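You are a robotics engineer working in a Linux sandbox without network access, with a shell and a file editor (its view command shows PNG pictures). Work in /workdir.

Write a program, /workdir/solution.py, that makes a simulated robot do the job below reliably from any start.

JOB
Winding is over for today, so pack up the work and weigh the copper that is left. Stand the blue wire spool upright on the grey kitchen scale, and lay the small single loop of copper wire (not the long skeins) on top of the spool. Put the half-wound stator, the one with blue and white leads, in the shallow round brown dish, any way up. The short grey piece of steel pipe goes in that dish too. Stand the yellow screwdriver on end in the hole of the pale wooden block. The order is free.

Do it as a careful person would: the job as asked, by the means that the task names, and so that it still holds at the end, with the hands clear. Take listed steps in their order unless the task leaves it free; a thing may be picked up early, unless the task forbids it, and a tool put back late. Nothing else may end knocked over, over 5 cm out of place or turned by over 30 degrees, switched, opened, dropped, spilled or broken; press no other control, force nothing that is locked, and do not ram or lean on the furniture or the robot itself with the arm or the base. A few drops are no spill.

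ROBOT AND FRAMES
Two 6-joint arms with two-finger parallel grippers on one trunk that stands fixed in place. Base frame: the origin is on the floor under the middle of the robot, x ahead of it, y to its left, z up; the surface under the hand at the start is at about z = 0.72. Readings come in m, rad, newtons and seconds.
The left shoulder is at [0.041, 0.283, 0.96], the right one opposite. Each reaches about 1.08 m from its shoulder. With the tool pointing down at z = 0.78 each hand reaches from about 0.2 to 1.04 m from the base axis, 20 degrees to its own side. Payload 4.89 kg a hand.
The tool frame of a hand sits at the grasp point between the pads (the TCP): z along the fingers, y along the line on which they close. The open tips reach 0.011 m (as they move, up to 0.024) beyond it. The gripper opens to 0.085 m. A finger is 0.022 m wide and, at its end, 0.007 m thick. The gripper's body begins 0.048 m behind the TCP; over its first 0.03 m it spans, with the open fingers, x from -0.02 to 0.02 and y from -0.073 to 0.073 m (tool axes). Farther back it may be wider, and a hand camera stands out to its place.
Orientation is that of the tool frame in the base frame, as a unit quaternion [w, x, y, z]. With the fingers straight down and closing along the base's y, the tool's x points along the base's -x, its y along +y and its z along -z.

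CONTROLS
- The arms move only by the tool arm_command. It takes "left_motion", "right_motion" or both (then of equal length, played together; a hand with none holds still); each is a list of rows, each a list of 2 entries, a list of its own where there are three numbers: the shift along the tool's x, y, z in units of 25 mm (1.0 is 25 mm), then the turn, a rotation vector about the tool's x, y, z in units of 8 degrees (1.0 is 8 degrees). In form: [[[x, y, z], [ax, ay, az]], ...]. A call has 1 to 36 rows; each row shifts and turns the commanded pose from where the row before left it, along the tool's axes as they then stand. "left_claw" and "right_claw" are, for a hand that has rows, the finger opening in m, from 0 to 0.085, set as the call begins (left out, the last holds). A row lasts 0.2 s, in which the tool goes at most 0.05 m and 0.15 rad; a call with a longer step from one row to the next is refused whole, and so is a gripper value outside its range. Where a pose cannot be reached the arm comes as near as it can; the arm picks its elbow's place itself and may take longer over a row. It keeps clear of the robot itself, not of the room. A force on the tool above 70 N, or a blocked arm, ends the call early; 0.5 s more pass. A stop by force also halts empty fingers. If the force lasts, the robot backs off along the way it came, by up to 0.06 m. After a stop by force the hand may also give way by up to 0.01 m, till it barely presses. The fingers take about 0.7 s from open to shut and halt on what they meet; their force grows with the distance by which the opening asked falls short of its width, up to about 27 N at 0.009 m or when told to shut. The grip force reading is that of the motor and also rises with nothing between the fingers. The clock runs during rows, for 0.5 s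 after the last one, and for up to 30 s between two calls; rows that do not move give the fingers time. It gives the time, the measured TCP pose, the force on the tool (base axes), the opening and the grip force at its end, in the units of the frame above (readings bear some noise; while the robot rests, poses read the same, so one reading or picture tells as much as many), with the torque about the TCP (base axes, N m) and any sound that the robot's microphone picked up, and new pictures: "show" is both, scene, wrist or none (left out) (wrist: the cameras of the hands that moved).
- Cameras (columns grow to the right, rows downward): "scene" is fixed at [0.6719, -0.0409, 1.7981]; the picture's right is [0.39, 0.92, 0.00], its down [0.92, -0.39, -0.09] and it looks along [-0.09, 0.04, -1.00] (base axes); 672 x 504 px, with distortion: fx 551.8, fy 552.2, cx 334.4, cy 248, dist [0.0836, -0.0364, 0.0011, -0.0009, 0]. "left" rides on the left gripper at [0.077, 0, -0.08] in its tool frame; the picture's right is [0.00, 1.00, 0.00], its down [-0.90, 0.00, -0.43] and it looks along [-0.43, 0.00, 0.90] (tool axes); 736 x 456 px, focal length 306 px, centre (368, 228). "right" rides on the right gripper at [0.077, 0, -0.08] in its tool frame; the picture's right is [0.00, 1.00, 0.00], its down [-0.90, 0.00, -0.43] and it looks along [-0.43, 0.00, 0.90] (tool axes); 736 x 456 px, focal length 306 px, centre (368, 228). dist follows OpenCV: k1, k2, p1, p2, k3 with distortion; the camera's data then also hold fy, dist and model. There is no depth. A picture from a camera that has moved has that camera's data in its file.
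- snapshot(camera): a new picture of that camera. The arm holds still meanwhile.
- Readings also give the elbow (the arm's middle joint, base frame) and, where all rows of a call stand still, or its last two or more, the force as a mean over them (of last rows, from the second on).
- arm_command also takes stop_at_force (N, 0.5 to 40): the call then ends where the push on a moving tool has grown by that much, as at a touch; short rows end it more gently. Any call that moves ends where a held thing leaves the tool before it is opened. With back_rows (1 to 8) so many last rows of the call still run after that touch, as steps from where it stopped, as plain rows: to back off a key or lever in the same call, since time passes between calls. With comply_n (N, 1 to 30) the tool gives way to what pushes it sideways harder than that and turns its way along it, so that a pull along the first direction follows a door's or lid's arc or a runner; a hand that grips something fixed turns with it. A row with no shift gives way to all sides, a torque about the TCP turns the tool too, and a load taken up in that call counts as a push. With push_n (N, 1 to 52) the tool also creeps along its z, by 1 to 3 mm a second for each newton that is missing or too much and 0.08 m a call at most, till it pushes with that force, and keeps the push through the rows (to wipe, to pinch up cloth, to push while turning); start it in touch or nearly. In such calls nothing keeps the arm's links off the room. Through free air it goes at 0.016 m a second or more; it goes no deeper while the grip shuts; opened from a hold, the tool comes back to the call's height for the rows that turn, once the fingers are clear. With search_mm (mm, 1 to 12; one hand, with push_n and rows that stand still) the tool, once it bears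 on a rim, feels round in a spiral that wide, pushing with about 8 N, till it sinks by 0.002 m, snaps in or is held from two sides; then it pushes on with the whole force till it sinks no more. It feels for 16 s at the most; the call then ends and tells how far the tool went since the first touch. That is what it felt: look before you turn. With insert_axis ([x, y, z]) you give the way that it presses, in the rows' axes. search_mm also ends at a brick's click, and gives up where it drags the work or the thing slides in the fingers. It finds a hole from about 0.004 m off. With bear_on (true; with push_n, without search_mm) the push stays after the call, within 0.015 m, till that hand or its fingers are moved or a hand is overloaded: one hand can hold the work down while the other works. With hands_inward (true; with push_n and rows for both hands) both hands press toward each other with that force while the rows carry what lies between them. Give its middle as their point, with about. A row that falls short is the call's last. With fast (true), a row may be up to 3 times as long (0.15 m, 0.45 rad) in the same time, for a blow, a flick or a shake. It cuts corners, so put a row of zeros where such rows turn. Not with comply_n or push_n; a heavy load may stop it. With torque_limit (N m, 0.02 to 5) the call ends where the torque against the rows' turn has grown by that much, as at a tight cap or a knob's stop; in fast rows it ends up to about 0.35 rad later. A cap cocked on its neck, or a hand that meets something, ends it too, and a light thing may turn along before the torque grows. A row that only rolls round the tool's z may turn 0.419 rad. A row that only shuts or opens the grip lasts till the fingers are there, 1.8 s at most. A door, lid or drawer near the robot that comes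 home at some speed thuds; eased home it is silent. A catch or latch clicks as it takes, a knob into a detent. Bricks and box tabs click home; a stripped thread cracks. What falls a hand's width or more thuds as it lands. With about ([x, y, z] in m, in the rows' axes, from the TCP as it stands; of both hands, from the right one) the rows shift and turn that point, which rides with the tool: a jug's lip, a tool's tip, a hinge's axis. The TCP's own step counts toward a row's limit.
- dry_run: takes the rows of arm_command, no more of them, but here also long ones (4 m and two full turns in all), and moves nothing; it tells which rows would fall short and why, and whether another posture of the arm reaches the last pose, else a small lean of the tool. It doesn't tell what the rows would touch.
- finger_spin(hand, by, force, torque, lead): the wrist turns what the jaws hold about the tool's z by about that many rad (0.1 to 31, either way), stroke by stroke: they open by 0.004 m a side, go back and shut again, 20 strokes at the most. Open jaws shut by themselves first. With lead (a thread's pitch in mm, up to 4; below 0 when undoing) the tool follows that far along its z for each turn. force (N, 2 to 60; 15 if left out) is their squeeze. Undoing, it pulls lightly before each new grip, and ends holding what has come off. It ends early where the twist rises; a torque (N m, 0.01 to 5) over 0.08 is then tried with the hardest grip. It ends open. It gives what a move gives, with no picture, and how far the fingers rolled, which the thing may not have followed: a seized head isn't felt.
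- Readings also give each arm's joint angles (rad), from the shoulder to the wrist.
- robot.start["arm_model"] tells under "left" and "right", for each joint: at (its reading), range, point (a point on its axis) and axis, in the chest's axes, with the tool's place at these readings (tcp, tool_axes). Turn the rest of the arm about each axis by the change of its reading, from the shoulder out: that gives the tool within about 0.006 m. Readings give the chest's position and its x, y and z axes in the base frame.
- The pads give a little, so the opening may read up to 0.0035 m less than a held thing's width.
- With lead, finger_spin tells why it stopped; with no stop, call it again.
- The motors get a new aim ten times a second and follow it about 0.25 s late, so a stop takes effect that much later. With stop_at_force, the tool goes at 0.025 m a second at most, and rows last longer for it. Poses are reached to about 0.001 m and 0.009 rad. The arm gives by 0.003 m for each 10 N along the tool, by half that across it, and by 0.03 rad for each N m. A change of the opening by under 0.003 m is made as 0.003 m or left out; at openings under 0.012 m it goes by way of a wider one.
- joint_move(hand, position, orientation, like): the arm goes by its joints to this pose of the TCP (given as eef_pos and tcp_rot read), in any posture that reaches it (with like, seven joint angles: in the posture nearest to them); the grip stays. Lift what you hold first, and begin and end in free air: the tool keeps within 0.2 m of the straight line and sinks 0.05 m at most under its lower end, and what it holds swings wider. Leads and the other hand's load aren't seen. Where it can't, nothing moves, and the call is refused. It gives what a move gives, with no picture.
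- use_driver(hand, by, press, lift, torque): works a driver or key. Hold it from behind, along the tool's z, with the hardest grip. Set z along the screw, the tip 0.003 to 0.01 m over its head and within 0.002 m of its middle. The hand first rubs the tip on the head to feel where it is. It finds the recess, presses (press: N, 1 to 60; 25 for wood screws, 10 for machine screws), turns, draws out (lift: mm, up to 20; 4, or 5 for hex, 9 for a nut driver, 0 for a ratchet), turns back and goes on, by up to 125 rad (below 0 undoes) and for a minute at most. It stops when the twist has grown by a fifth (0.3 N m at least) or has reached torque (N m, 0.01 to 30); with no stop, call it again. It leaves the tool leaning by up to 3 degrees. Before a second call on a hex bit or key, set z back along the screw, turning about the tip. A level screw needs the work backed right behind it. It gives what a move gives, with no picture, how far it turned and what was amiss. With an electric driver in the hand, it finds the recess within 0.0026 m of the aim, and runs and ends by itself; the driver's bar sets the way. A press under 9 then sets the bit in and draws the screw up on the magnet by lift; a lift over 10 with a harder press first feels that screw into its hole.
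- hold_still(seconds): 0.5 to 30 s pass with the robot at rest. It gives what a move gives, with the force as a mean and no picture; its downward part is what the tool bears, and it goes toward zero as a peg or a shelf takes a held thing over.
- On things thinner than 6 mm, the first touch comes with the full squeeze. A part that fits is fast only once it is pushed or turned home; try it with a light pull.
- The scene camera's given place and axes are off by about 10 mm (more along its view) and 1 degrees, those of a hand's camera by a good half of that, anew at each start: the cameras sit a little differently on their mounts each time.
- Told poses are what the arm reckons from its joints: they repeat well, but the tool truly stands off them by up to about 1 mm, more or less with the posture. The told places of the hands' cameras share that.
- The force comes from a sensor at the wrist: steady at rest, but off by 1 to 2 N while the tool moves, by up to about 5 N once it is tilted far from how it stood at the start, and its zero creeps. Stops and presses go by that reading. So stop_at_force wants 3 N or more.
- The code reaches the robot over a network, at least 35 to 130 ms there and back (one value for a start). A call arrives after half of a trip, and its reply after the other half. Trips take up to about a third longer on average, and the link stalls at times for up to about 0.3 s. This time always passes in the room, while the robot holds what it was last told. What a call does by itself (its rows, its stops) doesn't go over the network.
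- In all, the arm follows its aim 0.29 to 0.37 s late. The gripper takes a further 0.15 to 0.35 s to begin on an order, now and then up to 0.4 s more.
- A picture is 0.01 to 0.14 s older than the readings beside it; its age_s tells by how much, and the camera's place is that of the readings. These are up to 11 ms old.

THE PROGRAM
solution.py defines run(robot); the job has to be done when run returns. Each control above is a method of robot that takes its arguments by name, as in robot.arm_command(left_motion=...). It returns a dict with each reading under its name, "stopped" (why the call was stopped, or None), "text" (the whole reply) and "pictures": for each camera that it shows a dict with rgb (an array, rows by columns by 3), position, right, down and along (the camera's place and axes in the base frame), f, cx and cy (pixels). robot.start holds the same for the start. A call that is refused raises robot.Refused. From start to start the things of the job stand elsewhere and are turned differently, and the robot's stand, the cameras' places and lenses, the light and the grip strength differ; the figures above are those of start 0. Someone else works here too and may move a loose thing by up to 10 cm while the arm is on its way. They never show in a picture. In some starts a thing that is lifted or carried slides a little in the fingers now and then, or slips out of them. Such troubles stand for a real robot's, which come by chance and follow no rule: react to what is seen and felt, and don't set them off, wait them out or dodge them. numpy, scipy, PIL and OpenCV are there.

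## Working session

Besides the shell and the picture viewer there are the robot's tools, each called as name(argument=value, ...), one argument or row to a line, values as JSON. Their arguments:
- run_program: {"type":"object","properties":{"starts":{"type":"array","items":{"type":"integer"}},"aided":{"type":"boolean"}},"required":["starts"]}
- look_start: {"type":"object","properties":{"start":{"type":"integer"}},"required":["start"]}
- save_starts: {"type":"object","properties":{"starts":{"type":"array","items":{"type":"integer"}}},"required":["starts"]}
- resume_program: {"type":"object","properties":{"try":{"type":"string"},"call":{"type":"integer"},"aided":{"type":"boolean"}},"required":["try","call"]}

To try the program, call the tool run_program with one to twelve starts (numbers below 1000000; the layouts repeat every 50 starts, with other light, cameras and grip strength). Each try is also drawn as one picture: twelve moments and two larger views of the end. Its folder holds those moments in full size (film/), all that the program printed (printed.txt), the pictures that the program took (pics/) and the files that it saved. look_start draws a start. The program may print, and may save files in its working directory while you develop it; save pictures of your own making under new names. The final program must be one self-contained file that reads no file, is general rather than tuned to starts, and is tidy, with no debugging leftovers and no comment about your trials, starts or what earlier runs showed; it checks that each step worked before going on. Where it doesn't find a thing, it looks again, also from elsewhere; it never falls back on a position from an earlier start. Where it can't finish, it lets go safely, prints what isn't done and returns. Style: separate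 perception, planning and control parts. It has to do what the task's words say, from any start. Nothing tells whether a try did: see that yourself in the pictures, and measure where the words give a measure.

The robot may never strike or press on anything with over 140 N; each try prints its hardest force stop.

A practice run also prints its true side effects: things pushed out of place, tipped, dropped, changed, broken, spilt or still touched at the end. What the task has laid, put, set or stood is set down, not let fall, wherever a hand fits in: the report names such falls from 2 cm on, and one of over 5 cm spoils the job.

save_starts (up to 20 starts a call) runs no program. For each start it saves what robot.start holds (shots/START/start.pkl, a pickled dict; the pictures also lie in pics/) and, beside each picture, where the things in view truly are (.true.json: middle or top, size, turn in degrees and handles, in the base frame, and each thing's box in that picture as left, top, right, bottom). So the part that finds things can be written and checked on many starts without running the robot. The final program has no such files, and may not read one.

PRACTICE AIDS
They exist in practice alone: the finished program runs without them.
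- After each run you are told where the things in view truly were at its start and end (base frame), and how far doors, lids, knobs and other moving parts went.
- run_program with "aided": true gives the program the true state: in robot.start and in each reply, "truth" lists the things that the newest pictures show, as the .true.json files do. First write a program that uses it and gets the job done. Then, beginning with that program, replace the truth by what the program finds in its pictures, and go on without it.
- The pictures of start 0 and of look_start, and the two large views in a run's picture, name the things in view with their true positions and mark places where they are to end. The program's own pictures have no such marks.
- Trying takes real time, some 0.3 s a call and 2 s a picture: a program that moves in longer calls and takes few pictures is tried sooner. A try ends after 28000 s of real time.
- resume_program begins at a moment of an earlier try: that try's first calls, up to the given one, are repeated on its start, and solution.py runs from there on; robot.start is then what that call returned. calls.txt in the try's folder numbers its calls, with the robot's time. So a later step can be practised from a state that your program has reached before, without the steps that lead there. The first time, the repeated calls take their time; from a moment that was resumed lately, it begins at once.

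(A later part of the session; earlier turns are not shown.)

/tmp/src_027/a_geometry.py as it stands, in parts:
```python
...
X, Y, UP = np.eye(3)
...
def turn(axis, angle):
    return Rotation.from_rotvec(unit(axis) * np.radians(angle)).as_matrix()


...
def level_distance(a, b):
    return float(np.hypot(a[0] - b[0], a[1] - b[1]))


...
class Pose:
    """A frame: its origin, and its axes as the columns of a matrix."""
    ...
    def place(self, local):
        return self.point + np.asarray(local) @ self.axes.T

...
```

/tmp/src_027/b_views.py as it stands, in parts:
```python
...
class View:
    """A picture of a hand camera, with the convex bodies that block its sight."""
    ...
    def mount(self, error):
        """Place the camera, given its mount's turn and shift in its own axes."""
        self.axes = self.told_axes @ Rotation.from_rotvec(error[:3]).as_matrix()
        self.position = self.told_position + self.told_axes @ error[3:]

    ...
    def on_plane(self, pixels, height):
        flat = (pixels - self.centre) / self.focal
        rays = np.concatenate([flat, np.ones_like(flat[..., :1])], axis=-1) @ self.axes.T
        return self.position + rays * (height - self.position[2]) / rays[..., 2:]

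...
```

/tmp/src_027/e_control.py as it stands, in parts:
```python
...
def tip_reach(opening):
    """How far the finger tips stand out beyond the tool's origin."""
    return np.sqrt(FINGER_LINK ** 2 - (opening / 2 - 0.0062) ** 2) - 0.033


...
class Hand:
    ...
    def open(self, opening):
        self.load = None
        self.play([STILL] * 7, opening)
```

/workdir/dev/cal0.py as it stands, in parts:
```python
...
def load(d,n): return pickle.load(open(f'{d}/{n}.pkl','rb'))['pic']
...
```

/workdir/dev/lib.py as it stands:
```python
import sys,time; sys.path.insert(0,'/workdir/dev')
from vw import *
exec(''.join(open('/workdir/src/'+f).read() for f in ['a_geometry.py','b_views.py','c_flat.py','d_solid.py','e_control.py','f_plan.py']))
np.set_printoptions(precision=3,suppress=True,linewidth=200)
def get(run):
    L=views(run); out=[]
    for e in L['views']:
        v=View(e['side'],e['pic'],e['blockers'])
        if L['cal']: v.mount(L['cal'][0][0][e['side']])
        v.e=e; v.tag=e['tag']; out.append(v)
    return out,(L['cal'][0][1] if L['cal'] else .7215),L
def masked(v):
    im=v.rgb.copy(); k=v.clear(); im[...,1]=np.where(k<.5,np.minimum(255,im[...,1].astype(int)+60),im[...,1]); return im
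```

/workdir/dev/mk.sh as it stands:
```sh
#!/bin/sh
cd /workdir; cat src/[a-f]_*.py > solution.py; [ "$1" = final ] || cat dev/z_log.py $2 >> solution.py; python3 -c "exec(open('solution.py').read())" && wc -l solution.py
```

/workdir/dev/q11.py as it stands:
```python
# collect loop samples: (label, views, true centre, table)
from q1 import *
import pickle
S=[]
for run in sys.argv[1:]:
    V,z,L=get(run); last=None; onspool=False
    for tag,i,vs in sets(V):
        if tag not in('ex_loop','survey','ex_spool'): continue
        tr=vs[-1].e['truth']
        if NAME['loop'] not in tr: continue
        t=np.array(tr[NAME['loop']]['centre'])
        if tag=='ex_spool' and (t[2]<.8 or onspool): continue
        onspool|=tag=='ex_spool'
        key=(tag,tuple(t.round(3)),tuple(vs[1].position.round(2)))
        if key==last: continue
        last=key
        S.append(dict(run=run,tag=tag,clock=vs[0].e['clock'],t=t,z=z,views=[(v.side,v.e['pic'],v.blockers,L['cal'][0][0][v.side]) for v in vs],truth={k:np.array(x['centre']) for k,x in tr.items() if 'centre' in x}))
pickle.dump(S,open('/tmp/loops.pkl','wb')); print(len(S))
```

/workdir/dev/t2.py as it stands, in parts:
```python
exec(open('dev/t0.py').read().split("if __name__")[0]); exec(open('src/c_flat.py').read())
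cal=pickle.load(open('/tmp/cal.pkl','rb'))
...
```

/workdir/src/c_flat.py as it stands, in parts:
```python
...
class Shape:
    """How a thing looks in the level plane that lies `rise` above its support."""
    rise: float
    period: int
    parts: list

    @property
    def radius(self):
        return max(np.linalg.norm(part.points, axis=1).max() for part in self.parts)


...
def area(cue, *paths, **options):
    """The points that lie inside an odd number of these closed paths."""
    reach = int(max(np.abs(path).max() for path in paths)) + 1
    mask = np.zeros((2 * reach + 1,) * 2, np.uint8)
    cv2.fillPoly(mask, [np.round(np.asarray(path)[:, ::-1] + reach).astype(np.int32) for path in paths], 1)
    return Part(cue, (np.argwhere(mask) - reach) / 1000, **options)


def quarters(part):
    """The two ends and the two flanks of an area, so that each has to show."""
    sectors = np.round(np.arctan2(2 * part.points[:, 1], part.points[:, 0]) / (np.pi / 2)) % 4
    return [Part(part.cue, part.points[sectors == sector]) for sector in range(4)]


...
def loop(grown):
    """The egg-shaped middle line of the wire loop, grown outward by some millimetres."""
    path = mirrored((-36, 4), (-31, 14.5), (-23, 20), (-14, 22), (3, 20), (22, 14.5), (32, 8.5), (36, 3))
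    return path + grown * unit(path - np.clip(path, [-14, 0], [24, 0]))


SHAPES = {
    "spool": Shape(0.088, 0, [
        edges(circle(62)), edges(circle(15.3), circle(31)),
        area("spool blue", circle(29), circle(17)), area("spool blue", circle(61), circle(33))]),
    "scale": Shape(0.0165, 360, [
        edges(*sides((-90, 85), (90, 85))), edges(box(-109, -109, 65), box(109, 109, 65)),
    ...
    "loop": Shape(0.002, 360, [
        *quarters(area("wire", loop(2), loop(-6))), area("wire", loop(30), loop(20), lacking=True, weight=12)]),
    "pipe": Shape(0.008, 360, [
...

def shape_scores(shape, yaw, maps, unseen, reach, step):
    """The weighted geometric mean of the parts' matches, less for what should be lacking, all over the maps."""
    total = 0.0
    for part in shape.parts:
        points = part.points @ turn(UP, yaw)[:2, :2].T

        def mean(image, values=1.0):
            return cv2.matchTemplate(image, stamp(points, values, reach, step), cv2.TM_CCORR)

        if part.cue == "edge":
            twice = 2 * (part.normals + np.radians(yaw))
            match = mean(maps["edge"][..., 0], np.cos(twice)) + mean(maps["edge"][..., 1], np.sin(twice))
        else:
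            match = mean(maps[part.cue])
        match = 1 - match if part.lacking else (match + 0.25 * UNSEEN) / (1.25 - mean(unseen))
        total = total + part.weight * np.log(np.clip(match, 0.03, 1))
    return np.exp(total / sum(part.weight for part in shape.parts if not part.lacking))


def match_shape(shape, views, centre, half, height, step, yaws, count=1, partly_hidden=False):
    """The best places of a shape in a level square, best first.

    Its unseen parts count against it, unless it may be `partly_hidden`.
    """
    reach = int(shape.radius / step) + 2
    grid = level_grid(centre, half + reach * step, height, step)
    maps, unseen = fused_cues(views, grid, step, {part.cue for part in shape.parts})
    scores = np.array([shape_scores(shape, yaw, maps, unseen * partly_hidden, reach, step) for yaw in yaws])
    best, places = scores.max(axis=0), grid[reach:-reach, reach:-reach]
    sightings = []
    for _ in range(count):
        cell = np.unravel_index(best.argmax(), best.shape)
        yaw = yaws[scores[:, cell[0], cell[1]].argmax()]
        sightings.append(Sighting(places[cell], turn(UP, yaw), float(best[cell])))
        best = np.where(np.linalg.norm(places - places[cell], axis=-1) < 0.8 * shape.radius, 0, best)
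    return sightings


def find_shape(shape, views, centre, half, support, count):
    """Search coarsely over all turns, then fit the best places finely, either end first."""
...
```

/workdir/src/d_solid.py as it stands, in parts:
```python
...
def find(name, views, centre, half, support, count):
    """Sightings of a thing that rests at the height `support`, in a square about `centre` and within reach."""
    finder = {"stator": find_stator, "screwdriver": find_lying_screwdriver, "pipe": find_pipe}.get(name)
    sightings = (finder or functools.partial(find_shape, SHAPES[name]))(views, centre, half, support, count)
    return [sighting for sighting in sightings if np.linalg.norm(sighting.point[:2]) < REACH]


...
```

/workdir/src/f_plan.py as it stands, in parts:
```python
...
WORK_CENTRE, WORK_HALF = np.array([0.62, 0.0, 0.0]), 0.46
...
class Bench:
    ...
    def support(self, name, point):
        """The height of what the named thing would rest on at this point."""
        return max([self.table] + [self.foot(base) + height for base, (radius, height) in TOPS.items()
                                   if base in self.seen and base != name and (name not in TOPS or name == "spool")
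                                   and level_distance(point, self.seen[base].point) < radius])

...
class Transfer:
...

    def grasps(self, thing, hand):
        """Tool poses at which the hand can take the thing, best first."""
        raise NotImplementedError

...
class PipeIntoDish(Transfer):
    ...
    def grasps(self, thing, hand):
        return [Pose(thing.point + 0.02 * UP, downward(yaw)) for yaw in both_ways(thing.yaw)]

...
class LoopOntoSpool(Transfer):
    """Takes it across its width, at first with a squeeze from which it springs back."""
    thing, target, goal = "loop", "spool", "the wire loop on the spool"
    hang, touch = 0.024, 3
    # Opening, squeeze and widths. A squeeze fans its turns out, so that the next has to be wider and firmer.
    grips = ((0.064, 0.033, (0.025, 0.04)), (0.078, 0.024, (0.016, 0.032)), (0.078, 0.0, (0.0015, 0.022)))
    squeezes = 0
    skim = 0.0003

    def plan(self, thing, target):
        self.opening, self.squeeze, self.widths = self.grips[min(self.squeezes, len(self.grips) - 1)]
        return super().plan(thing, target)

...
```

View /tmp/m.png

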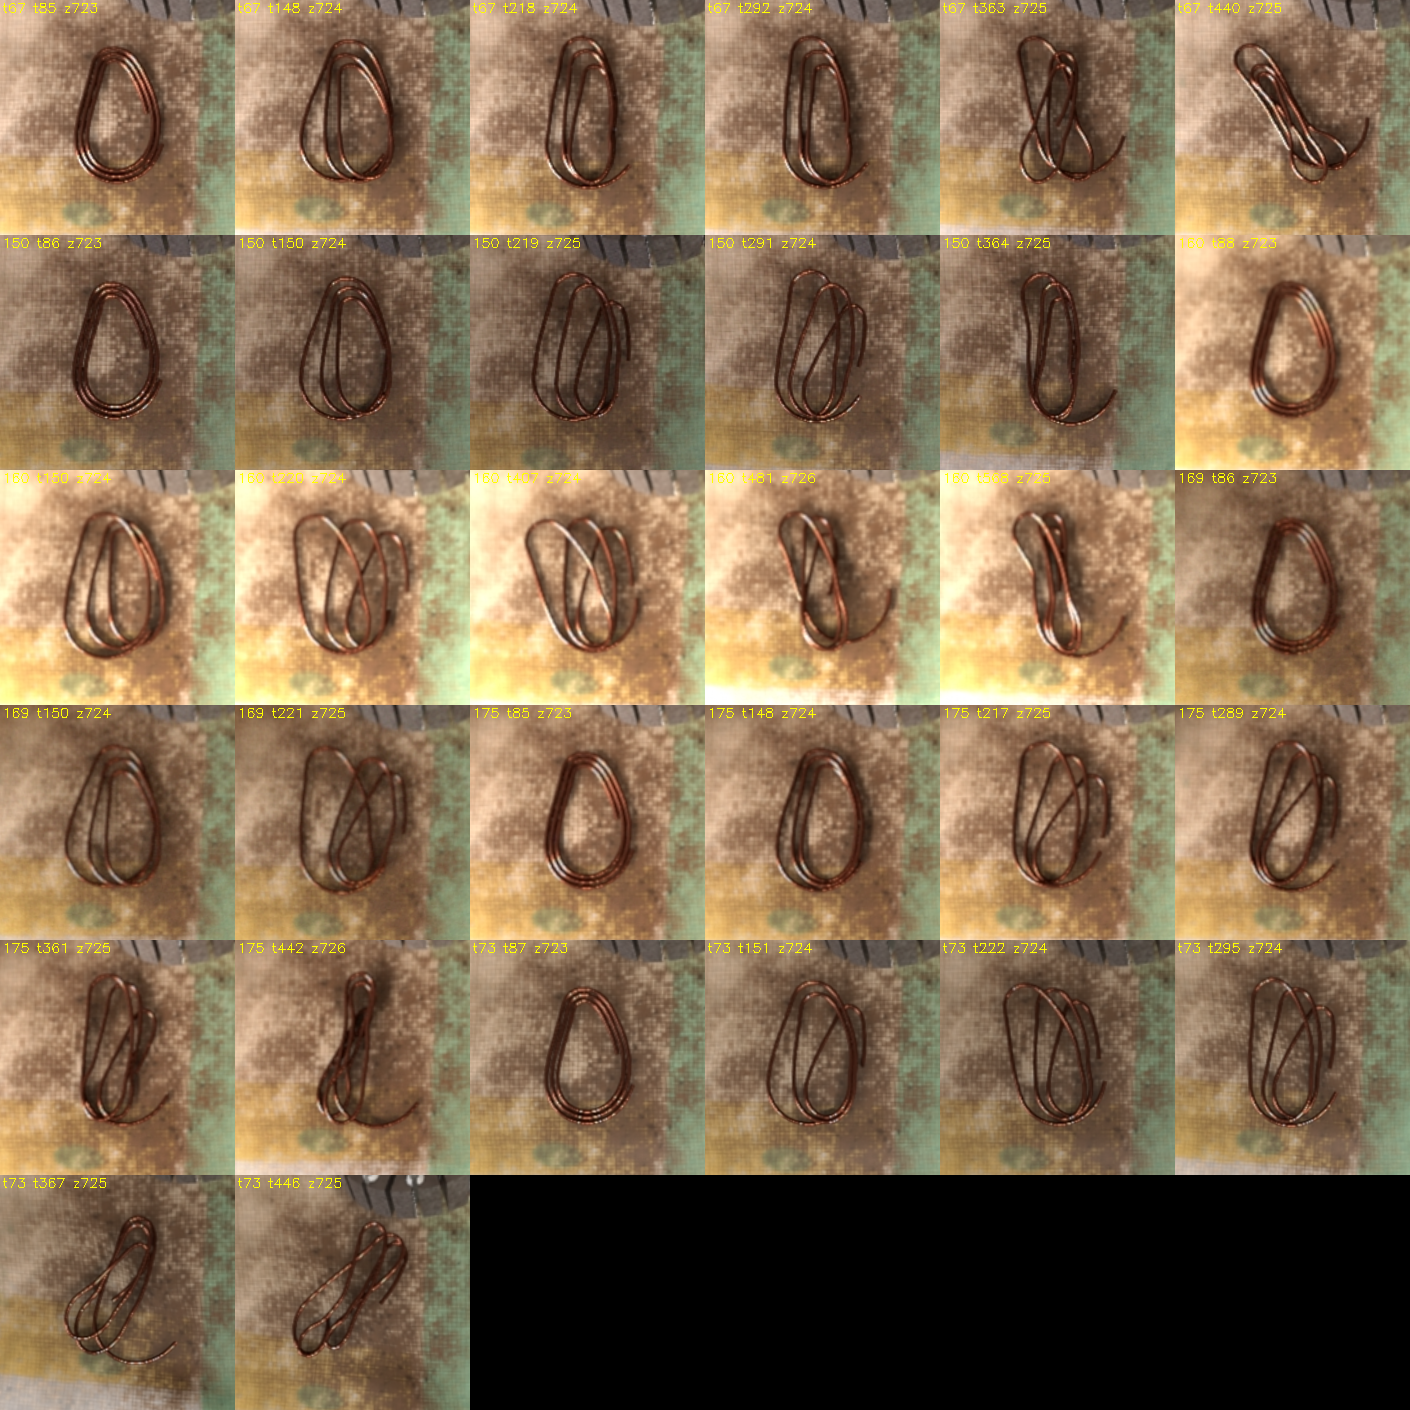

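```bash
cd /workdir/dev
cp /tmp/loops.pkl /tmp/loops_old.pkl; ls -la /tmp/loops_old.pkl; timeout 550 python3 q11.py $(cd ../runs; ls -d 028_*); cp /tmp/loops.pkl /tmp/loops_028.pkl; python3 - <<'E'
import pickle
A=pickle.load(open('/tmp/loops_old.pkl','rb')); B=pickle.load(open('/tmp/loops_028.pkl','rb'))
print(len(A),len(B)); 
from collections import Counter
print(Counter(s['tag'] for s in A),Counter(s['tag'] for s in B))
E
```

```text
-rw-r--r-- 1 agent agent 620261286 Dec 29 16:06 /tmp/loops_old.pkl
128
115 128
Counter({'ex_loop': 75, 'survey': 30, 'ex_spool': 10}) Counter({'ex_loop': 101, 'survey': 23, 'ex_spool': 4})
```

```bash
cd /workdir/dev; cat > q18.py <<'E'
# offline: loop finder variants on close-up samples; cached cue maps
from q1 import *
import pickle,os
def load(f):
    S=pickle.load(open(f,'rb')); out=[]; seen=set()
    for s in S:
        vs=[]
        for side,pic,bl,cal in s['views']:
            v=View(side,pic,bl); v.mount(cal); vs.append(v)
        s['views']=vs; s['name']='%s/%s/%.0f'%(s['run'][-3:],s['tag'][:6],s['clock'])
        s['aim']=vs[1].on_plane(vs[0].centre-[0,75],s['t'][2]); out.append(s)
    return out
def shape(inner,outer,ring0,ring1,w=12,sy=1.0):
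    st=np.array([1,sy])
    return Shape(0.002,360,[*quarters(area('wire',loop(outer)*st,loop(inner)*st)),area('wire',loop(ring1+10)*1 if 0 else grow(ring1,sy),grow(ring0,sy),lacking=True,weight=w)])
def grow(g,sy):
    p=loop(0)*[1,sy]; return p+(loop(g)-loop(0))
VAR={'cur':SHAPES['loop'],'wide':shape(-6,2,20,30,12,1.35),'far':shape(-6,2,26,36)}
if __name__=='__main__':
  res=[]
  for f in sys.argv[2:]:
    for s in load(f)[int(sys.argv[1])::2]:
        sup_=s['z']+(.106 if s['t'][2]>.8 and s['tag']!='survey' else 0)
        if s['tag']=='ex_spool': continue
        if s['tag']=='survey': continue
        c,half,n=(s['aim'],.125,3)
        row=dict(name=s['name'],inside=np.abs(s['t']-c)[:2].max()<half,z=s['t'][2])
        for k,sh in VAR.items():
            R=find_shape(sh,s['views'],c,half,sup_,n)
            row[k]=[(q.score,q.point-s['t'],q.yaw) for q in R]
        res.append(row)
  pickle.dump(res,open('/tmp/res%s.pkl'%sys.argv[1],'wb'))
E
(timeout 570 python3 q18.py 0 /tmp/loops_028.pkl /tmp/loops_old.pkl & timeout 570 python3 q18.py 1 /tmp/loops_028.pkl /tmp/loops_old.pkl; wait)
cat > q19.py <<'E'
import pickle,numpy as np
R=pickle.load(open('/tmp/res0.pkl','rb'))+pickle.load(open('/tmp/res1.pkl','rb'))
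ks=[k for k in R[0] if k not in('name','inside','z')]
def T(r,k):
    t=[q for q in r[k] if np.hypot(*q[1][:2])<.018]; return t[0][0] if t else 0
def F(r,k):
    t=[q for q in r[k] if np.hypot(*q[1][:2])>.03]; return t[0][0] if t else 0
print(ks)
for r in sorted([r for r in R if r['inside']],key=lambda r:T(r,'cur'))[:26]: print(r['name'],['%.2f'%T(r,k) for k in ks])
for k in ks: print(k,sorted([(round(F(r,k),2),r['name']) for r in R])[-6:])
E
python3 q19.py
```

```text
['cur', 'wide', 'far']
160/ex_loo/333 ['0.00', '0.49', '0.51']
175/ex_loo/616 ['0.42', '0.40', '0.44']
175/ex_loo/451 ['0.42', '0.40', '0.44']
175/ex_loo/519 ['0.42', '0.40', '0.43']
175/ex_loo/439 ['0.43', '0.40', '0.43']
160/ex_loo/646 ['0.46', '0.35', '0.45']
t67/ex_loo/516 ['0.47', '0.38', '0.48']
t67/ex_loo/437 ['0.47', '0.38', '0.48']
160/ex_loo/565 ['0.47', '0.37', '0.46']
t67/ex_loo/613 ['0.48', '0.38', '0.48']
160/ex_loo/746 ['0.48', '0.37', '0.48']
160/ex_loo/217 ['0.50', '0.66', '0.60']
160/ex_loo/229 ['0.51', '0.67', '0.61']
169/ex_loo/218 ['0.51', '0.65', '0.56']
169/ex_loo/232 ['0.52', '0.66', '0.60']
169/ex_loo/404 ['0.52', '0.66', '0.58']
169/ex_loo/303 ['0.52', '0.66', '0.58']
150/ex_loo/540 ['0.53', '0.57', '0.58']
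150/ex_loo/361 ['0.53', '0.57', '0.60']
160/ex_loo/300 ['0.54', '0.66', '0.61']
150/ex_loo/441 ['0.54', '0.57', '0.61']
160/ex_loo/478 ['0.54', '0.56', '0.61']
157/ex_loo/358 ['0.55', '0.57', '0.63']
160/ex_loo/343 ['0.56', '0.68', '0.62']
t67/ex_loo/360 ['0.57', '0.54', '0.61']
154/ex_loo/422 ['0.57', '0.00', '0.56']
cur [(0.43, 't67/ex_loo/628'), (0.44, '150/ex_loo/456'), (0.44, '150/ex_loo/555'), (0.46, '128/ex_loo/858'), (0.47, '124/ex_loo/712'), (0.5, '128/ex_loo/761')]
wide [(0.41, '169/ex_loo/434'), (0.41, '175/ex_loo/644'), (0.41, 't17/ex_loo/852'), (0.41, 't17/ex_loo/948'), (0.41, 't17/ex_loo/958'), (0.42, '154/ex_loo/337')]
far [(0.46, '160/ex_loo/478'), (0.46, '160/ex_loo/84'), (0.47, '160/ex_loo/646'), (0.47, '160/ex_loo/746'), (0.48, '124/ex_loo/712'), (0.48, '128/ex_loo/761')]
```

```bash
cd /workdir/dev; cat >> q19.py <<'E'
for k in ks:
    E=[(*(q[1][:2]*1e3),(q[2]+180)%360-180,q[0]) for r in R if r['inside'] and r['z']<.7235 for q in r[k][:1] if np.hypot(*q[1][:2])<.018]
    E=np.array(E); E[:,2]=(E[:,2]+90)%180-90; print(k,'tight',len(E),E.mean(0).round(2),E.std(0).round(2),E.min(0).round(2),E.max(0).round(2))
    E=[(*(q[1][:2]*1e3),q[0]) for r in R if r['inside'] and r['z']>.7235 for q in r[k][:1] if np.hypot(*q[1][:2])<.018]
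    E=np.array(E); print(k,'fan',len(E),E.mean(0).round(2),E.std(0).round(2),E.min(0).round(2),E.max(0).round(2))
E
python3 q19.py | tail -6
sed -i "s/^VAR=.*/VAR={'cur':SHAPES['loop'],'a':shape(-8,2,20,30,12,1.2),'b':shape(-10,1,21,31,12,1.25),'c':shape(-12,0,20,30,12,1.3)}/" q18.py
(timeout 570 python3 q18.py 0 /tmp/loops_028.pkl /tmp/loops_old.pkl & timeout 570 python3 q18.py 1 /tmp/loops_028.pkl /tmp/loops_old.pkl; wait); python3 q19.py
```

```text
cur tight 38 [ 1.65  1.04 -2.23  0.78] [0.84 0.76 1.66 0.02] [ 0.09 -0.68 -4.97  0.66] [4.01 2.49 4.09 0.81]
cur fan 87 [1.41 1.19 0.66] [2.72 2.28 0.12] [-4.73 -3.07  0.42] [10.15  6.97  0.83]
wide tight 38 [-0.4   1.66 -1.54  0.69] [1.81 1.15 7.91 0.03] [ -2.85  -0.67 -12.13   0.57] [ 3.18  3.96 10.3   0.76]
wide fan 84 [ 1.35 -0.05  0.65] [2.89 5.72 0.12] [ -4.12 -16.57   0.38] [16.67  6.88  0.83]
far tight 38 [ 1.48  1.45 -2.14  0.72] [1.27 1.13 3.   0.02] [-3.7  -1.02 -4.97  0.63] [ 3.14  3.3  10.23  0.78]
far fan 87 [ 0.06 -1.21  0.67] [4.34 5.23 0.1 ] [ -7.58 -14.52   0.43] [17.66 10.17  0.83]
['cur', 'a', 'b', 'c']
160/ex_loo/333 ['0.00', '0.00', '0.00', '0.00']
175/ex_loo/616 ['0.42', '0.00', '0.37', '0.42']
175/ex_loo/451 ['0.42', '0.00', '0.39', '0.42']
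175/ex_loo/519 ['0.42', '0.37', '0.39', '0.42']
175/ex_loo/439 ['0.43', '0.36', '0.39', '0.42']
160/ex_loo/646 ['0.46', '0.42', '0.43', '0.46']
t67/ex_loo/516 ['0.47', '0.42', '0.44', '0.47']
t67/ex_loo/437 ['0.47', '0.42', '0.44', '0.47']
160/ex_loo/565 ['0.47', '0.43', '0.45', '0.47']
t67/ex_loo/613 ['0.48', '0.43', '0.45', '0.48']
160/ex_loo/746 ['0.48', '0.44', '0.45', '0.48']
160/ex_loo/217 ['0.50', '0.57', '0.61', '0.60']
160/ex_loo/229 ['0.51', '0.58', '0.62', '0.62']
169/ex_loo/218 ['0.51', '0.60', '0.60', '0.58']
169/ex_loo/232 ['0.52', '0.60', '0.59', '0.59']
169/ex_loo/404 ['0.52', '0.60', '0.60', '0.59']
169/ex_loo/303 ['0.52', '0.61', '0.61', '0.59']
150/ex_loo/540 ['0.53', '0.53', '0.54', '0.55']
150/ex_loo/361 ['0.53', '0.53', '0.54', '0.54']
160/ex_loo/300 ['0.54', '0.58', '0.62', '0.62']
150/ex_loo/441 ['0.54', '0.54', '0.55', '0.55']
160/ex_loo/478 ['0.54', '0.53', '0.55', '0.54']
157/ex_loo/358 ['0.55', '0.54', '0.56', '0.51']
160/ex_loo/343 ['0.56', '0.63', '0.63', '0.62']
t67/ex_loo/360 ['0.57', '0.53', '0.55', '0.55']
154/ex_loo/422 ['0.57', '0.49', '0.50', '0.50']
cur [(0.43, 't67/ex_loo/628'), (0.44, '150/ex_loo/456'), (0.44, '150/ex_loo/555'), (0.46, '128/ex_loo/858'), (0.47, '124/ex_loo/712'), (0.5, '128/ex_loo/761')]
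a [(0.41, '160/ex_loo/774'), (0.41, '169/ex_loo/333'), (0.41, 't17/ex_loo/852'), (0.41, 't17/ex_loo/948'), (0.41, 't17/ex_loo/958'), (0.48, '128/ex_loo/761')]
b [(0.41, 't17/ex_loo/958'), (0.41, 't67/ex_loo/531'), (0.41, 't67/ex_loo/628'), (0.43, '150/ex_loo/456'), (0.43, '150/ex_loo/555'), (0.46, '128/ex_loo/761')]
c [(0.44, 't67/ex_loo/531'), (0.44, 't67/ex_loo/628'), (0.45, '150/ex_loo/456'), (0.45, '150/ex_loo/555'), (0.47, '124/ex_loo/712'), (0.47, '128/ex_loo/761')]
cur tight 38 [ 1.65  1.04 -2.23  0.78] [0.84 0.76 1.66 0.02] [ 0.09 -0.68 -4.97  0.66] [4.01 2.49 4.09 0.81]
cur fan 87 [1.41 1.19 0.66] [2.72 2.28 0.12] [-4.73 -3.07  0.42] [10.15  6.97  0.83]
a tight 38 [ 1.28  1.75 -4.94  0.74] [1.18 0.86 3.62 0.03] [-3.73 -1.1  -8.04  0.62] [3.35 3.15 8.26 0.79]
a fan 83 [1.2  0.85 0.66] [2.77 3.35 0.11] [ -4.76 -10.45   0.42] [11.15  6.97  0.82]
b tight 38 [-0.6   1.76 -3.95  0.69] [1.97 1.21 8.94 0.03] [ -3.73  -0.67 -16.23   0.58] [2.33 3.96 9.28 0.75]
b fan 87 [0.67 0.83 0.65] [3.   3.68 0.11] [ -5.74 -14.07   0.37] [7.77 8.47 0.81]
c tight 38 [ 0.06  1.87 -9.09  0.66] [ 2.15  1.2  11.32  0.02] [ -4.57  -0.67 -20.32   0.56] [ 3.18  4.11 11.33  0.72]
c fan 87 [1.48 1.43 0.64] [2.98 2.79 0.1 ] [-5.74 -3.27  0.42] [7.77 8.86 0.79]
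```

```bash
cd /workdir; python3 - <<'E'
import re
p='src/c_flat.py'; s=open(p).read()
s=s.replace('''    """How a thing looks in the level plane that lies `rise` above its support."""
    rise: float
    period: int
    parts: list

    @property
    def radius(self):
        return max(np.linalg.norm(part.points, axis=1).max() for part in self.parts)
''','''    """How a thing looks in the level plane `rise` above its support; a soft one may have `spread` sideways."""
    rise: float
    period: int
    parts: list
    spreads: tuple = (1,)

    @property
    def radius(self):
        return max(np.linalg.norm(part.points * [1, max(self.spreads)], axis=1).max() for part in self.parts)
''')
s=s.replace('''area("wire", loop(30), loop(20), lacking=True, weight=12)]),''','''area("wire", loop(30), loop(20), lacking=True, weight=12)],
        spreads=(1, 1.25)),''')
s=s.replace('''def shape_scores(shape, yaw, maps, unseen, reach, step):''','''def shape_scores(shape, yaw, spread, maps, unseen, reach, step):''')
s=s.replace('''points = part.points @ turn(UP, yaw)[:2, :2].T''','''points = part.points * [1, spread] @ turn(UP, yaw)[:2, :2].T''')
s=s.replace('''    scores = np.array([shape_scores(shape, yaw, maps, unseen * partly_hidden, reach, step) for yaw in yaws])
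''','''    scores = np.max([[shape_scores(shape, yaw, spread, maps, unseen * partly_hidden, reach, step) for yaw in yaws]
                     for spread in shape.spreads], axis=0)
''')
open(p,'w').write(s)
E
cd dev; sed -i "s/^VAR=.*/P=SHAPES['loop'].parts; VAR={'cur':SHAPES['loop'],'s35':Shape(.002,360,P,(1,1.35))}/" q18.py
(timeout 570 python3 q18.py 0 /tmp/loops_028.pkl /tmp/loops_old.pkl & timeout 570 python3 q18.py 1 /tmp/loops_028.pkl /tmp/loops_old.pkl; wait); python3 q19.py
```

```text
['cur', 's35']
160/ex_loo/333 ['0.00', '0.00']
175/ex_loo/439 ['0.41', '0.43']
175/ex_loo/616 ['0.41', '0.43']
175/ex_loo/451 ['0.41', '0.43']
175/ex_loo/519 ['0.42', '0.43']
160/ex_loo/646 ['0.46', '0.45']
t67/ex_loo/437 ['0.47', '0.45']
t67/ex_loo/516 ['0.47', '0.45']
160/ex_loo/565 ['0.48', '0.46']
t67/ex_loo/613 ['0.48', '0.46']
160/ex_loo/746 ['0.49', '0.46']
150/ex_loo/361 ['0.53', '0.54']
150/ex_loo/540 ['0.53', '0.54']
150/ex_loo/441 ['0.54', '0.55']
t67/ex_loo/360 ['0.57', '0.56']
154/ex_loo/422 ['0.57', '0.55']
160/ex_loo/478 ['0.57', '0.55']
157/ex_loo/358 ['0.57', '0.55']
152/ex_loo/474 ['0.58', '0.57']
125/ex_loo/935 ['0.58', '0.59']
154/ex_loo/337 ['0.58', '0.57']
169/ex_loo/218 ['0.60', '0.59']
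169/ex_loo/232 ['0.60', '0.58']
169/ex_loo/303 ['0.61', '0.58']
163/ex_loo/448 ['0.61', '0.63']
160/ex_loo/300 ['0.62', '0.61']
cur [(0.46, '154/ex_loo/266'), (0.46, '154/ex_loo/337'), (0.46, '154/ex_loo/422'), (0.46, '154/ex_loo/82'), (0.47, '128/ex_loo/858'), (0.5, '128/ex_loo/761')]
s35 [(0.52, '160/ex_loo/217'), (0.52, '160/ex_loo/84'), (0.53, '154/ex_loo/214'), (0.53, '154/ex_loo/266'), (0.53, '154/ex_loo/337'), (0.53, '160/ex_loo/478')]
cur tight 38 [ 1.89  1.16 -2.37  0.77] [0.9  0.83 1.72 0.03] [ 0.17 -0.63 -5.99  0.65] [5.19 3.02 4.09 0.81]
cur fan 87 [1.78 0.72 0.67] [2.95 4.27 0.11] [ -4.51 -15.78   0.41] [11.69  9.29  0.84]
s35 tight 38 [ 1.12  0.71 -0.97  0.78] [0.79 0.78 1.46 0.02] [-0.7  -0.7  -3.07  0.69] [3.54 2.27 5.12 0.8 ]
s35 fan 82 [1.26 0.42 0.68] [2.94 4.19 0.1 ] [ -5.36 -14.19   0.43] [ 9.71 10.4   0.82]
```

```bash
cd /workdir; grep -n "spread" src/c_flat.py; grep -n "grips\|skim\|squeezes" src/f_plan.py; ls runs | tail -3
```

```text
96:    """How a thing looks in the level plane `rise` above its support; a soft one may have `spread` sideways."""
100:    spreads: tuple = (1,)
104:        return max(np.linalg.norm(part.points * [1, max(self.spreads)], axis=1).max() for part in self.parts)
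172:        spreads=(1, 1.25)),
197:def shape_scores(shape, yaw, spread, maps, unseen, reach, step):
201:        points = part.points * [1, spread] @ turn(UP, yaw)[:2, :2].T
224:    scores = np.max([[shape_scores(shape, yaw, spread, maps, unseen * partly_hidden, reach, step) for yaw in yaws]
225:                     for spread in shape.spreads], axis=0)
453:    grips = ((0.064, 0.033, (0.025, 0.04)), (0.078, 0.024, (0.016, 0.032)), (0.078, 0.0, (0.0015, 0.022)))
454:    squeezes = 0
455:    skim = 0.0003
458:        self.opening, self.squeeze, self.widths = self.grips[min(self.squeezes, len(self.grips) - 1)]
468:        """The wire is thin and the tips reach farther as they close: close by steps, skimming its support."""
472:        floor = hand.pose.point[2] - tip_reach(hand.width) + self.skim
473:        self.squeezes += 1
028_start175
028_start67
028_start73
```

```bash
cd /workdir; python3 - <<'E'
p='src/f_plan.py'; s=open(p).read()
old=s[s.index('    # Opening, squeeze and widths. A squeeze'):s.index('    def grasps(self, thing, hand):\n        return [Pose(thing.place([-0.003')]
new='''    # Opening and squeeze. A squeeze fans its turns out, so that the next has to be wider and firmer.
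    grips = ((0.064, 0.033), (0.08, 0.024), (0.08, 0.024), (0.08, 0.016))
    squeezes = 0

    def plan(self, thing, target):
        self.opening, self.squeeze = self.grips[min(self.squeezes, len(self.grips) - 1)]
        self.widths = (self.squeeze - 0.008, self.squeeze + 0.008)
        return super().plan(thing, target)

'''
s=s.replace(old,new)
s=s.replace("tip_reach(hand.width) + self.skim","tip_reach(hand.width) - 0.0005")
s=s.replace("close by steps, skimming its support.","close by steps, brushing its support.")
open(p,'w').write(s)
p='src/c_flat.py'; s=open(p).read()
s=s.replace('''    """How a thing looks in the level plane `rise` above its support; a soft one may have `spread` sideways."""
''','''    """How a thing looks in the level plane that lies `rise` above its support.

    It looks the same again after a turn by `period`; `spreads` are the factors by which it may have widened.
    """
''')
open(p,'w').write(s)
E
sed -n 445,485p src/f_plan.py; awk 'length>120{print FILENAME": "FNR}' src/*.py; dev/mk.sh dev; cp -r src /tmp/src_029
cd dev; timeout 300 python3 - <<'E'
from q18 import *
import time
S=[s for s in load('/tmp/loops_028.pkl') if s['tag']=='survey'][:12]
for s in S:
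    t0=time.time(); R=find('loop',s['views'],WORK_CENTRE,WORK_HALF,s['z'],4)
    print(s['name'],['%.2f%s'%(q.score,'*' if level_distance(q.point,s['t'])<.02 else '') for q in R],'%.0fs'%(time.time()-t0))
E
```

```text
        return level_distance(spool.point, self.pan()) < 0.025


class LoopOntoSpool(Transfer):
    """Takes it across its width, at first with a squeeze from which it springs back."""
    thing, target, goal = "loop", "spool", "the wire loop on the spool"
    hang, touch = 0.024, 3
    # Opening and squeeze. A squeeze fans its turns out, so that the next has to be wider and firmer.
    grips = ((0.064, 0.033), (0.08, 0.024), (0.08, 0.024), (0.08, 0.016))
    squeezes = 0

    def plan(self, thing, target):
        self.opening, self.squeeze = self.grips[min(self.squeezes, len(self.grips) - 1)]
        self.widths = (self.squeeze - 0.008, self.squeeze + 0.008)
        return super().plan(thing, target)

    def grasps(self, thing, hand):
        return [Pose(thing.place([-0.003, 0, tip_reach(self.opening)]), downward(yaw)) for yaw in both_ways(thing.yaw)]

    def hull(self, thing):
        return cylinder(thing.place([-0.04, 0, 0]), thing.place([0.04, 0, 0]), 0.018)

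    def reach_in(self, hand, grasp):
        """The wire is thin and the tips reach farther as they close: close by steps, brushing its support."""
        hand.move(grasp.shifted(0.003 * UP), touch=self.touch, pace=0.004)
        if not hand.feel(grasp.shifted(-0.012 * UP), touch=self.touch, pace=0.001):
            raise Setback("the fingers did not meet what it lies on")
        floor = hand.pose.point[2] - tip_reach(hand.width) - 0.0005
        self.squeezes += 1
        for opening in np.linspace(self.opening, self.squeeze, round((self.opening - self.squeeze) / 0.006) + 1)[1:]:
            hand.approach(hand.pose.at_height(floor + tip_reach(opening)), opening)

    def drop_pose(self, target, held):
        return Pose(target.point + self.hang * UP, downward())

    def is_done(self):
        """Handling changes its shape, but on the blue spool its colour tells."""
        spool = self.bench.locate("spool")
        size, middle = reddish_patch(self.bench.close_up, spool.point, 0.058)
        return size > 0.0004 and level_distance(middle, spool.point) < 0.028

1528 solution.py
150/survey/4 ['0.78*', '0.40', '0.40', '0.37'] 9s
150/survey/383 ['0.55*', '0.42', '0.39', '0.36'] 9s
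150/survey/483 ['0.58*', '0.43', '0.39', '0.38'] 9s
152/survey/5 ['0.78*', '0.44', '0.41', '0.40'] 8s
154/survey/5 ['0.79*', '0.55', '0.43', '0.40'] 8s
157/survey/6 ['0.80*', '0.39', '0.39', '0.38'] 8s
160/survey/5 ['0.73*', '0.41', '0.39', '0.35'] 9s
160/survey/240 ['0.64*', '0.41', '0.39', '0.39'] 9s
160/survey/587 ['0.48*', '0.40', '0.39', '0.35'] 9s
160/survey/689 ['0.48*', '0.42', '0.40', '0.38'] 8s
163/survey/4 ['0.75*', '0.41', '0.40', '0.38'] 7s
166/survey/5 ['0.78*', '0.46', '0.40', '0.37'] 7s
```

run_program(
  starts=[30,31,32,33,34,35,36,37,38,39,40,41],
  aided=false,
)

```text
start 30: the program ran to its end; ended at 638 s after 244 calls; force stops 0; side effects: none; picture: runs/029_start30/film.png
truly, at the start (base frame, m): pipe drift middle [0.842, -0.169, 0.729], turned -9.0 degrees; ceiling fan cover middle [0.362, -0.103, 0.74], turned 176.0 degrees; blue wire spool middle [0.891, 0.205, 0.766], turned -86.0 degrees; kitchen scale pan top [0.43, 0.168, 0.738], turned 0.0 degrees; small copper coil middle [0.714, 0.017, 0.723]; half-wound stator middle [0.82, -0.018, 0.778], turned -91.0 degrees; taped screwdriver middle [0.706, -0.118, 0.729], turned 21.0 degrees; pale winding stand bore top [0.45, -0.28, 0.744], turned -90.0 degrees; pale winding stand middle [0.45, -0.28, 0.742], turned -90.0 degrees; stator lead middle [0.827, -0.013, 0.825]; stator lead middle [0.831, 0.015, 0.81]; stator lead middle [0.837, 0.019, 0.808]; kitchen scale tare button middle [0.485, 0.064, 0.739], slid to -0.0 (shut 0.0, open 0.002); kitchen scale middle [0.43, 0.15, 0.729], turned 0.0 degrees; pliers handle middle [0.756, -0.171, 0.73], turned to -0.0 degrees (shut 0.0, open 32.0); pliers middle [0.775, -0.186, 0.73], turned 38.0 degrees
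truly, at the end (base frame, m): pipe drift middle [0.416, -0.105, 0.732], turned -2.0 degrees; ceiling fan cover middle [0.362, -0.103, 0.74], turned 177.0 degrees; blue wire spool middle [0.429, 0.173, 0.782], turned -86.0 degrees; small copper coil middle [0.428, 0.173, 0.827]; half-wound stator middle [0.356, -0.122, 0.782], turned -101.0 degrees; taped screwdriver middle [0.414, -0.277, 0.818], turned -6.0 degrees; pale winding stand bore top [0.45, -0.28, 0.744], turned -90.0 degrees; pale winding stand middle [0.45, -0.28, 0.742], turned -90.0 degrees; stator lead middle [0.349, -0.147, 0.823]; stator lead middle [0.366, -0.115, 0.831]; kitchen scale middle [0.43, 0.15, 0.729], turned 0.0 degrees
truly, parts that move: kitchen scale tare button slides from 0 (shut) to 2 (open) mm: -0 at the start, -0 to -0 on the way, -0 at the end; pliers handle turns from 0 (shut) to 32 (open) degrees: -0 at the start, -0 to -0 on the way, 0 at the end; stator bearing turns from 0 (shut) to 360 (open) degrees: 0 at the start, 0 to 0 on the way, 0 at the end; vice screw turns from 0 (shut) to 5040 (open) degrees: 0.1 at the start, 0.1 to 0.1 on the way, 0.1 at the end; vice tommy bar slides from 0 (shut) to 132 (open) mm: -0 at the start, -0 to -0 on the way, -0 at the end
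table 0.7219
dish 0.76 @360,-104 pipe 0.51 @841,-170 in:0.65 R w16.0 in:0.64 dz-1 pipe 0.59 @415,-104 => True t168
dish 0.76 @360,-104 stator 0.71 @820,-17 in:0.57 L w12.8 in:0.67 dz-1 stator 0.65 @355,-123 => True t264
scale 0.78 @430,150 spool 0.75 @890,205 in:0.73 L w53.2 in:0.59 dz0 spool 0.71 @428,172 => True t402
spool 0.72 @428,172 loop 0.79 @715,17 in:0.76 L w31.2 in:0.49 dz-2 spool 0.55 @429,172 red1531 => True t493
block 0.76 @449,-280 screwdriver 0.83 @703,-119 in:0.79 R w18.4 held 0.55 @446,-279 dz0 stand 0.56 28 => True t586
stator 0.62 @355,-123 => True t600
spool 0.56 @428,172 => True t624
spool 0.55 @429,172 red1530 => True t635
The job is done.

start 31: the program ran to its end; ended at 632 s after 244 calls; force stops 0; side effects: none; picture: runs/029_start31/film.png
truly, at the start (base frame, m): pipe drift middle [0.842, -0.119, 0.729], turned -9.0 degrees; ceiling fan cover middle [0.386, -0.04, 0.74], turned 170.0 degrees; blue wire spool middle [0.891, 0.254, 0.766], turned -86.0 degrees; kitchen scale pan top [0.43, 0.218, 0.738], turned 0.0 degrees; small copper coil middle [0.714, 0.066, 0.723]; half-wound stator middle [0.82, 0.032, 0.778], turned -91.0 degrees; taped screwdriver middle [0.706, -0.068, 0.729], turned 21.0 degrees; pale winding stand bore top [0.45, -0.23, 0.744], turned -90.0 degrees; kitchen scale tare button middle [0.485, 0.114, 0.739], slid to -0.0 (shut 0.0, open 0.002); kitchen scale middle [0.43, 0.2, 0.729], turned 0.0 degrees; pale winding stand middle [0.45, -0.23, 0.742], turned -90.0 degrees; pliers handle middle [0.756, -0.121, 0.73], turned to -0.0 degrees (shut 0.0, open 32.0); pliers middle [0.775, -0.136, 0.73], turned 38.0 degrees; stator lead middle [0.827, 0.037, 0.825]; flowered oilcloth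 middle [0.761, -0.007, 0.72], its own corners [[0.549, 0.286, 0.72], [0.566, -0.307, 0.72], [0.978, -0.313, 0.72], [0.985, 0.294, 0.72]], 100% lying open; thick copper skein middle [0.834, -0.206, 0.724]
truly, at the end (base frame, m): pipe drift middle [0.439, -0.041, 0.732], turned -2.0 degrees; ceiling fan cover middle [0.386, -0.04, 0.74], turned 170.0 degrees; blue wire spool middle [0.43, 0.223, 0.782], turned -85.0 degrees; small copper coil middle [0.43, 0.222, 0.827]; half-wound stator middle [0.381, -0.056, 0.782], turned -92.0 degrees; taped screwdriver middle [0.413, -0.228, 0.818], turned -5.0 degrees; pale winding stand bore top [0.45, -0.23, 0.744], turned -90.0 degrees; pale winding stand middle [0.45, -0.23, 0.742], turned -90.0 degrees; kitchen scale middle [0.43, 0.2, 0.729], turned 0.0 degrees; tape drawer middle [0.41, -0.444, 0.586], slid to 0.0 (shut 0.0, open 0.32); long screwdriver middle [0.77, -0.675, 0.73], turned -90.0 degrees; stator lead middle [0.373, -0.083, 0.822]
truly, parts that move: kitchen scale tare button slides from 0 (shut) to 2 (open) mm: -0 at the start, -0 to -0 on the way, -0 at the end; pliers handle turns from 0 (shut) to 32 (open) degrees: -0 at the start, -0 to -0 on the way, 0 at the end; tool drawer slides from 0 (shut) to 320 (open) mm: 0 at the start, 0 to 0 on the way, 0 at the end; tape drawer slides from 0 (shut) to 320 (open) mm: 0 at the start, 0 to 0 on the way, 0 at the end; stator bearing turns from 0 (shut) to 360 (open) degrees: 0 at the start, 0 to 0 on the way, -0 at the end; vice screw turns from 0 (shut) to 5040 (open) degrees: 0.1 at the start, 0.1 to 0.1 on the way, 0.1 at the end; vice tommy bar slides from 0 (shut) to 132 (open) mm: -0 at the start, -0 to -0 on the way, -0 at the end
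table 0.7218
dish 0.73 @386,-40 pipe 0.53 @842,-120 in:0.61 R w16.0 in:0.65 dz1 pipe 0.67 @439,-41 => True t168
dish 0.73 @386,-40 stator 0.69 @820,32 in:0.57 L w12.7 in:0.65 dz0 stator 0.69 @380,-57 => True t262
scale 0.78 @430,200 spool 0.74 @891,254 in:0.74 L w53.6 in:0.60 dz-1 spool 0.71 @430,222 => True t397
spool 0.71 @430,222 loop 0.76 @716,67 in:0.75 L w32.8 in:0.50 dz-2 spool 0.56 @430,222 red1604 => True t488
block 0.77 @450,-231 screwdriver 0.84 @704,-70 in:0.79 R w18.5 held 0.50 @450,-233 dz-1 stand 0.57 28 => True t581
stator 0.67 @380,-57 => True t595
spool 0.56 @430,222 => True t619
spool 0.56 @430,222 red1609 => True t629
The job is done.

start 32: the program ran to its end; ended at 635 s after 236 calls; force stops 0; side effects: none; picture: runs/029_start32/film.png
truly, at the start (base frame, m): pipe drift middle [0.842, -0.069, 0.729], turned -9.0 degrees; ceiling fan cover middle [0.4, 0.03, 0.74], turned -90.0 degrees; blue wire spool middle [0.722, 0.271, 0.765], turned 108.0 degrees; kitchen scale pan top [0.43, 0.268, 0.738], turned 0.0 degrees; small copper coil middle [0.714, 0.116, 0.723]; half-wound stator middle [0.82, 0.082, 0.778], turned -91.0 degrees; taped screwdriver middle [0.706, -0.018, 0.729], turned 21.0 degrees; pale winding stand bore top [0.45, -0.18, 0.744], turned -90.0 degrees; pliers middle [0.775, -0.086, 0.73], turned 38.0 degrees; pliers handle middle [0.756, -0.071, 0.73], turned to -0.0 degrees (shut 0.0, open 32.0); thin copper skein middle [0.835, -0.174, 0.728]; kitchen scale middle [0.43, 0.25, 0.729], turned 0.0 degrees; thick copper skein middle [0.834, -0.156, 0.724]; thick copper skein middle [0.852, -0.181, 0.725]; pin punch middle [0.842, -0.144, 0.725], turned -105.0 degrees; pale winding stand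 middle [0.45, -0.18, 0.742], turned -90.0 degrees
truly, at the end (base frame, m): pipe drift middle [0.452, 0.03, 0.732], turned 0.0 degrees; ceiling fan cover middle [0.4, 0.03, 0.74], turned -90.0 degrees; blue wire spool middle [0.431, 0.274, 0.782], turned 108.0 degrees; small copper coil middle [0.43, 0.276, 0.827]; half-wound stator middle [0.387, 0.031, 0.784], turned -93.0 degrees; taped screwdriver middle [0.413, -0.179, 0.818], turned -2.0 degrees; pale winding stand bore top [0.45, -0.18, 0.744], turned -90.0 degrees; kitchen scale middle [0.43, 0.25, 0.729], turned 0.0 degrees; pale winding stand middle [0.45, -0.18, 0.742], turned -90.0 degrees; kitchen scale tare button middle [0.485, 0.164, 0.739], slid to -0.0 (shut 0.0, open 0.002); paint brush middle [0.515, -0.77, 0.728], turned -84.0 degrees; fully wound stator middle [0.65, -0.77, 0.808], turned -90.0 degrees; long screwdriver middle [0.77, -0.625, 0.73], turned -90.0 degrees; tape drawer middle [0.41, -0.394, 0.586], slid to 0.0 (shut 0.0, open 0.32)
truly, parts that move: pliers handle turns from 0 (shut) to 32 (open) degrees: -0 at the start, -0 to -0 on the way, 0 at the end; kitchen scale tare button slides from 0 (shut) to 2 (open) mm: -0 at the start, -0 to -0 on the way, -0 at the end; tape drawer slides from 0 (shut) to 320 (open) mm: 0 at the start, 0 to 0 on the way, 0 at the end; stator bearing turns from 0 (shut) to 360 (open) degrees: 0 at the start, 0 to 0 on the way, 0 at the end; tool drawer slides from 0 (shut) to 320 (open) mm: 0 at the start, 0 to 0 on the way, 0 at the end
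table 0.7211
dish 0.75 @399,30 pipe 0.53 @841,-68 in:0.62 R w16.0 in:0.64 dz1 pipe 0.62 @451,31 => True t177
dish 0.75 @399,30 stator 0.69 @820,83 in:0.56 L w12.7 in:0.69 dz0 stator 0.60 @385,31 => True t268
scale 0.80 @430,250 spool 0.75 @721,271 in:0.76 L w54.0 in:0.60 dz-1 spool 0.72 @429,274 => True t397
spool 0.72 @429,274 loop 0.80 @715,117 in:0.76 L w32.5 in:0.52 dz-2 spool 0.57 @429,274 red1441 => True t490
block 0.78 @450,-179 screwdriver 0.86 @703,-19 in:0.79 R w18.5 held 0.49 @449,-179 dz2 stand 0.58 28 => True t594
stator 0.60 @385,31 => True t603
spool 0.57 @429,274 => True t621
spool 0.57 @429,274 red1431 => True t632
The job is done.

start 33: the program ran to its end; ended at 625 s after 235 calls; force stops 0; side effects: none; picture: runs/029_start33/film.png
truly, at the start (base frame, m): pipe drift middle [0.792, -0.069, 0.729], turned -9.0 degrees; ceiling fan cover middle [0.309, 0.005, 0.74], turned -97.0 degrees; blue wire spool middle [0.653, 0.292, 0.766], turned -103.0 degrees; kitchen scale pan top [0.38, 0.268, 0.738], turned 0.0 degrees; small copper coil middle [0.664, 0.116, 0.723]; half-wound stator middle [0.77, 0.082, 0.778], turned -91.0 degrees; taped screwdriver middle [0.656, -0.018, 0.729], turned 21.0 degrees; pale winding stand bore top [0.4, -0.18, 0.744], turned -90.0 degrees; thin copper skein middle [0.785, -0.174, 0.728]; pliers middle [0.725, -0.086, 0.73], turned 38.0 degrees; thick copper skein middle [0.784, -0.156, 0.724]; thick copper skein middle [0.802, -0.181, 0.725]; pliers handle middle [0.706, -0.071, 0.73], turned to -0.0 degrees (shut 0.0, open 32.0); pin punch middle [0.792, -0.144, 0.725], turned -105.0 degrees; thin copper skein middle [0.822, -0.182, 0.725]; packing plate middle [0.831, -0.174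, 0.723], turned -94.0 degrees
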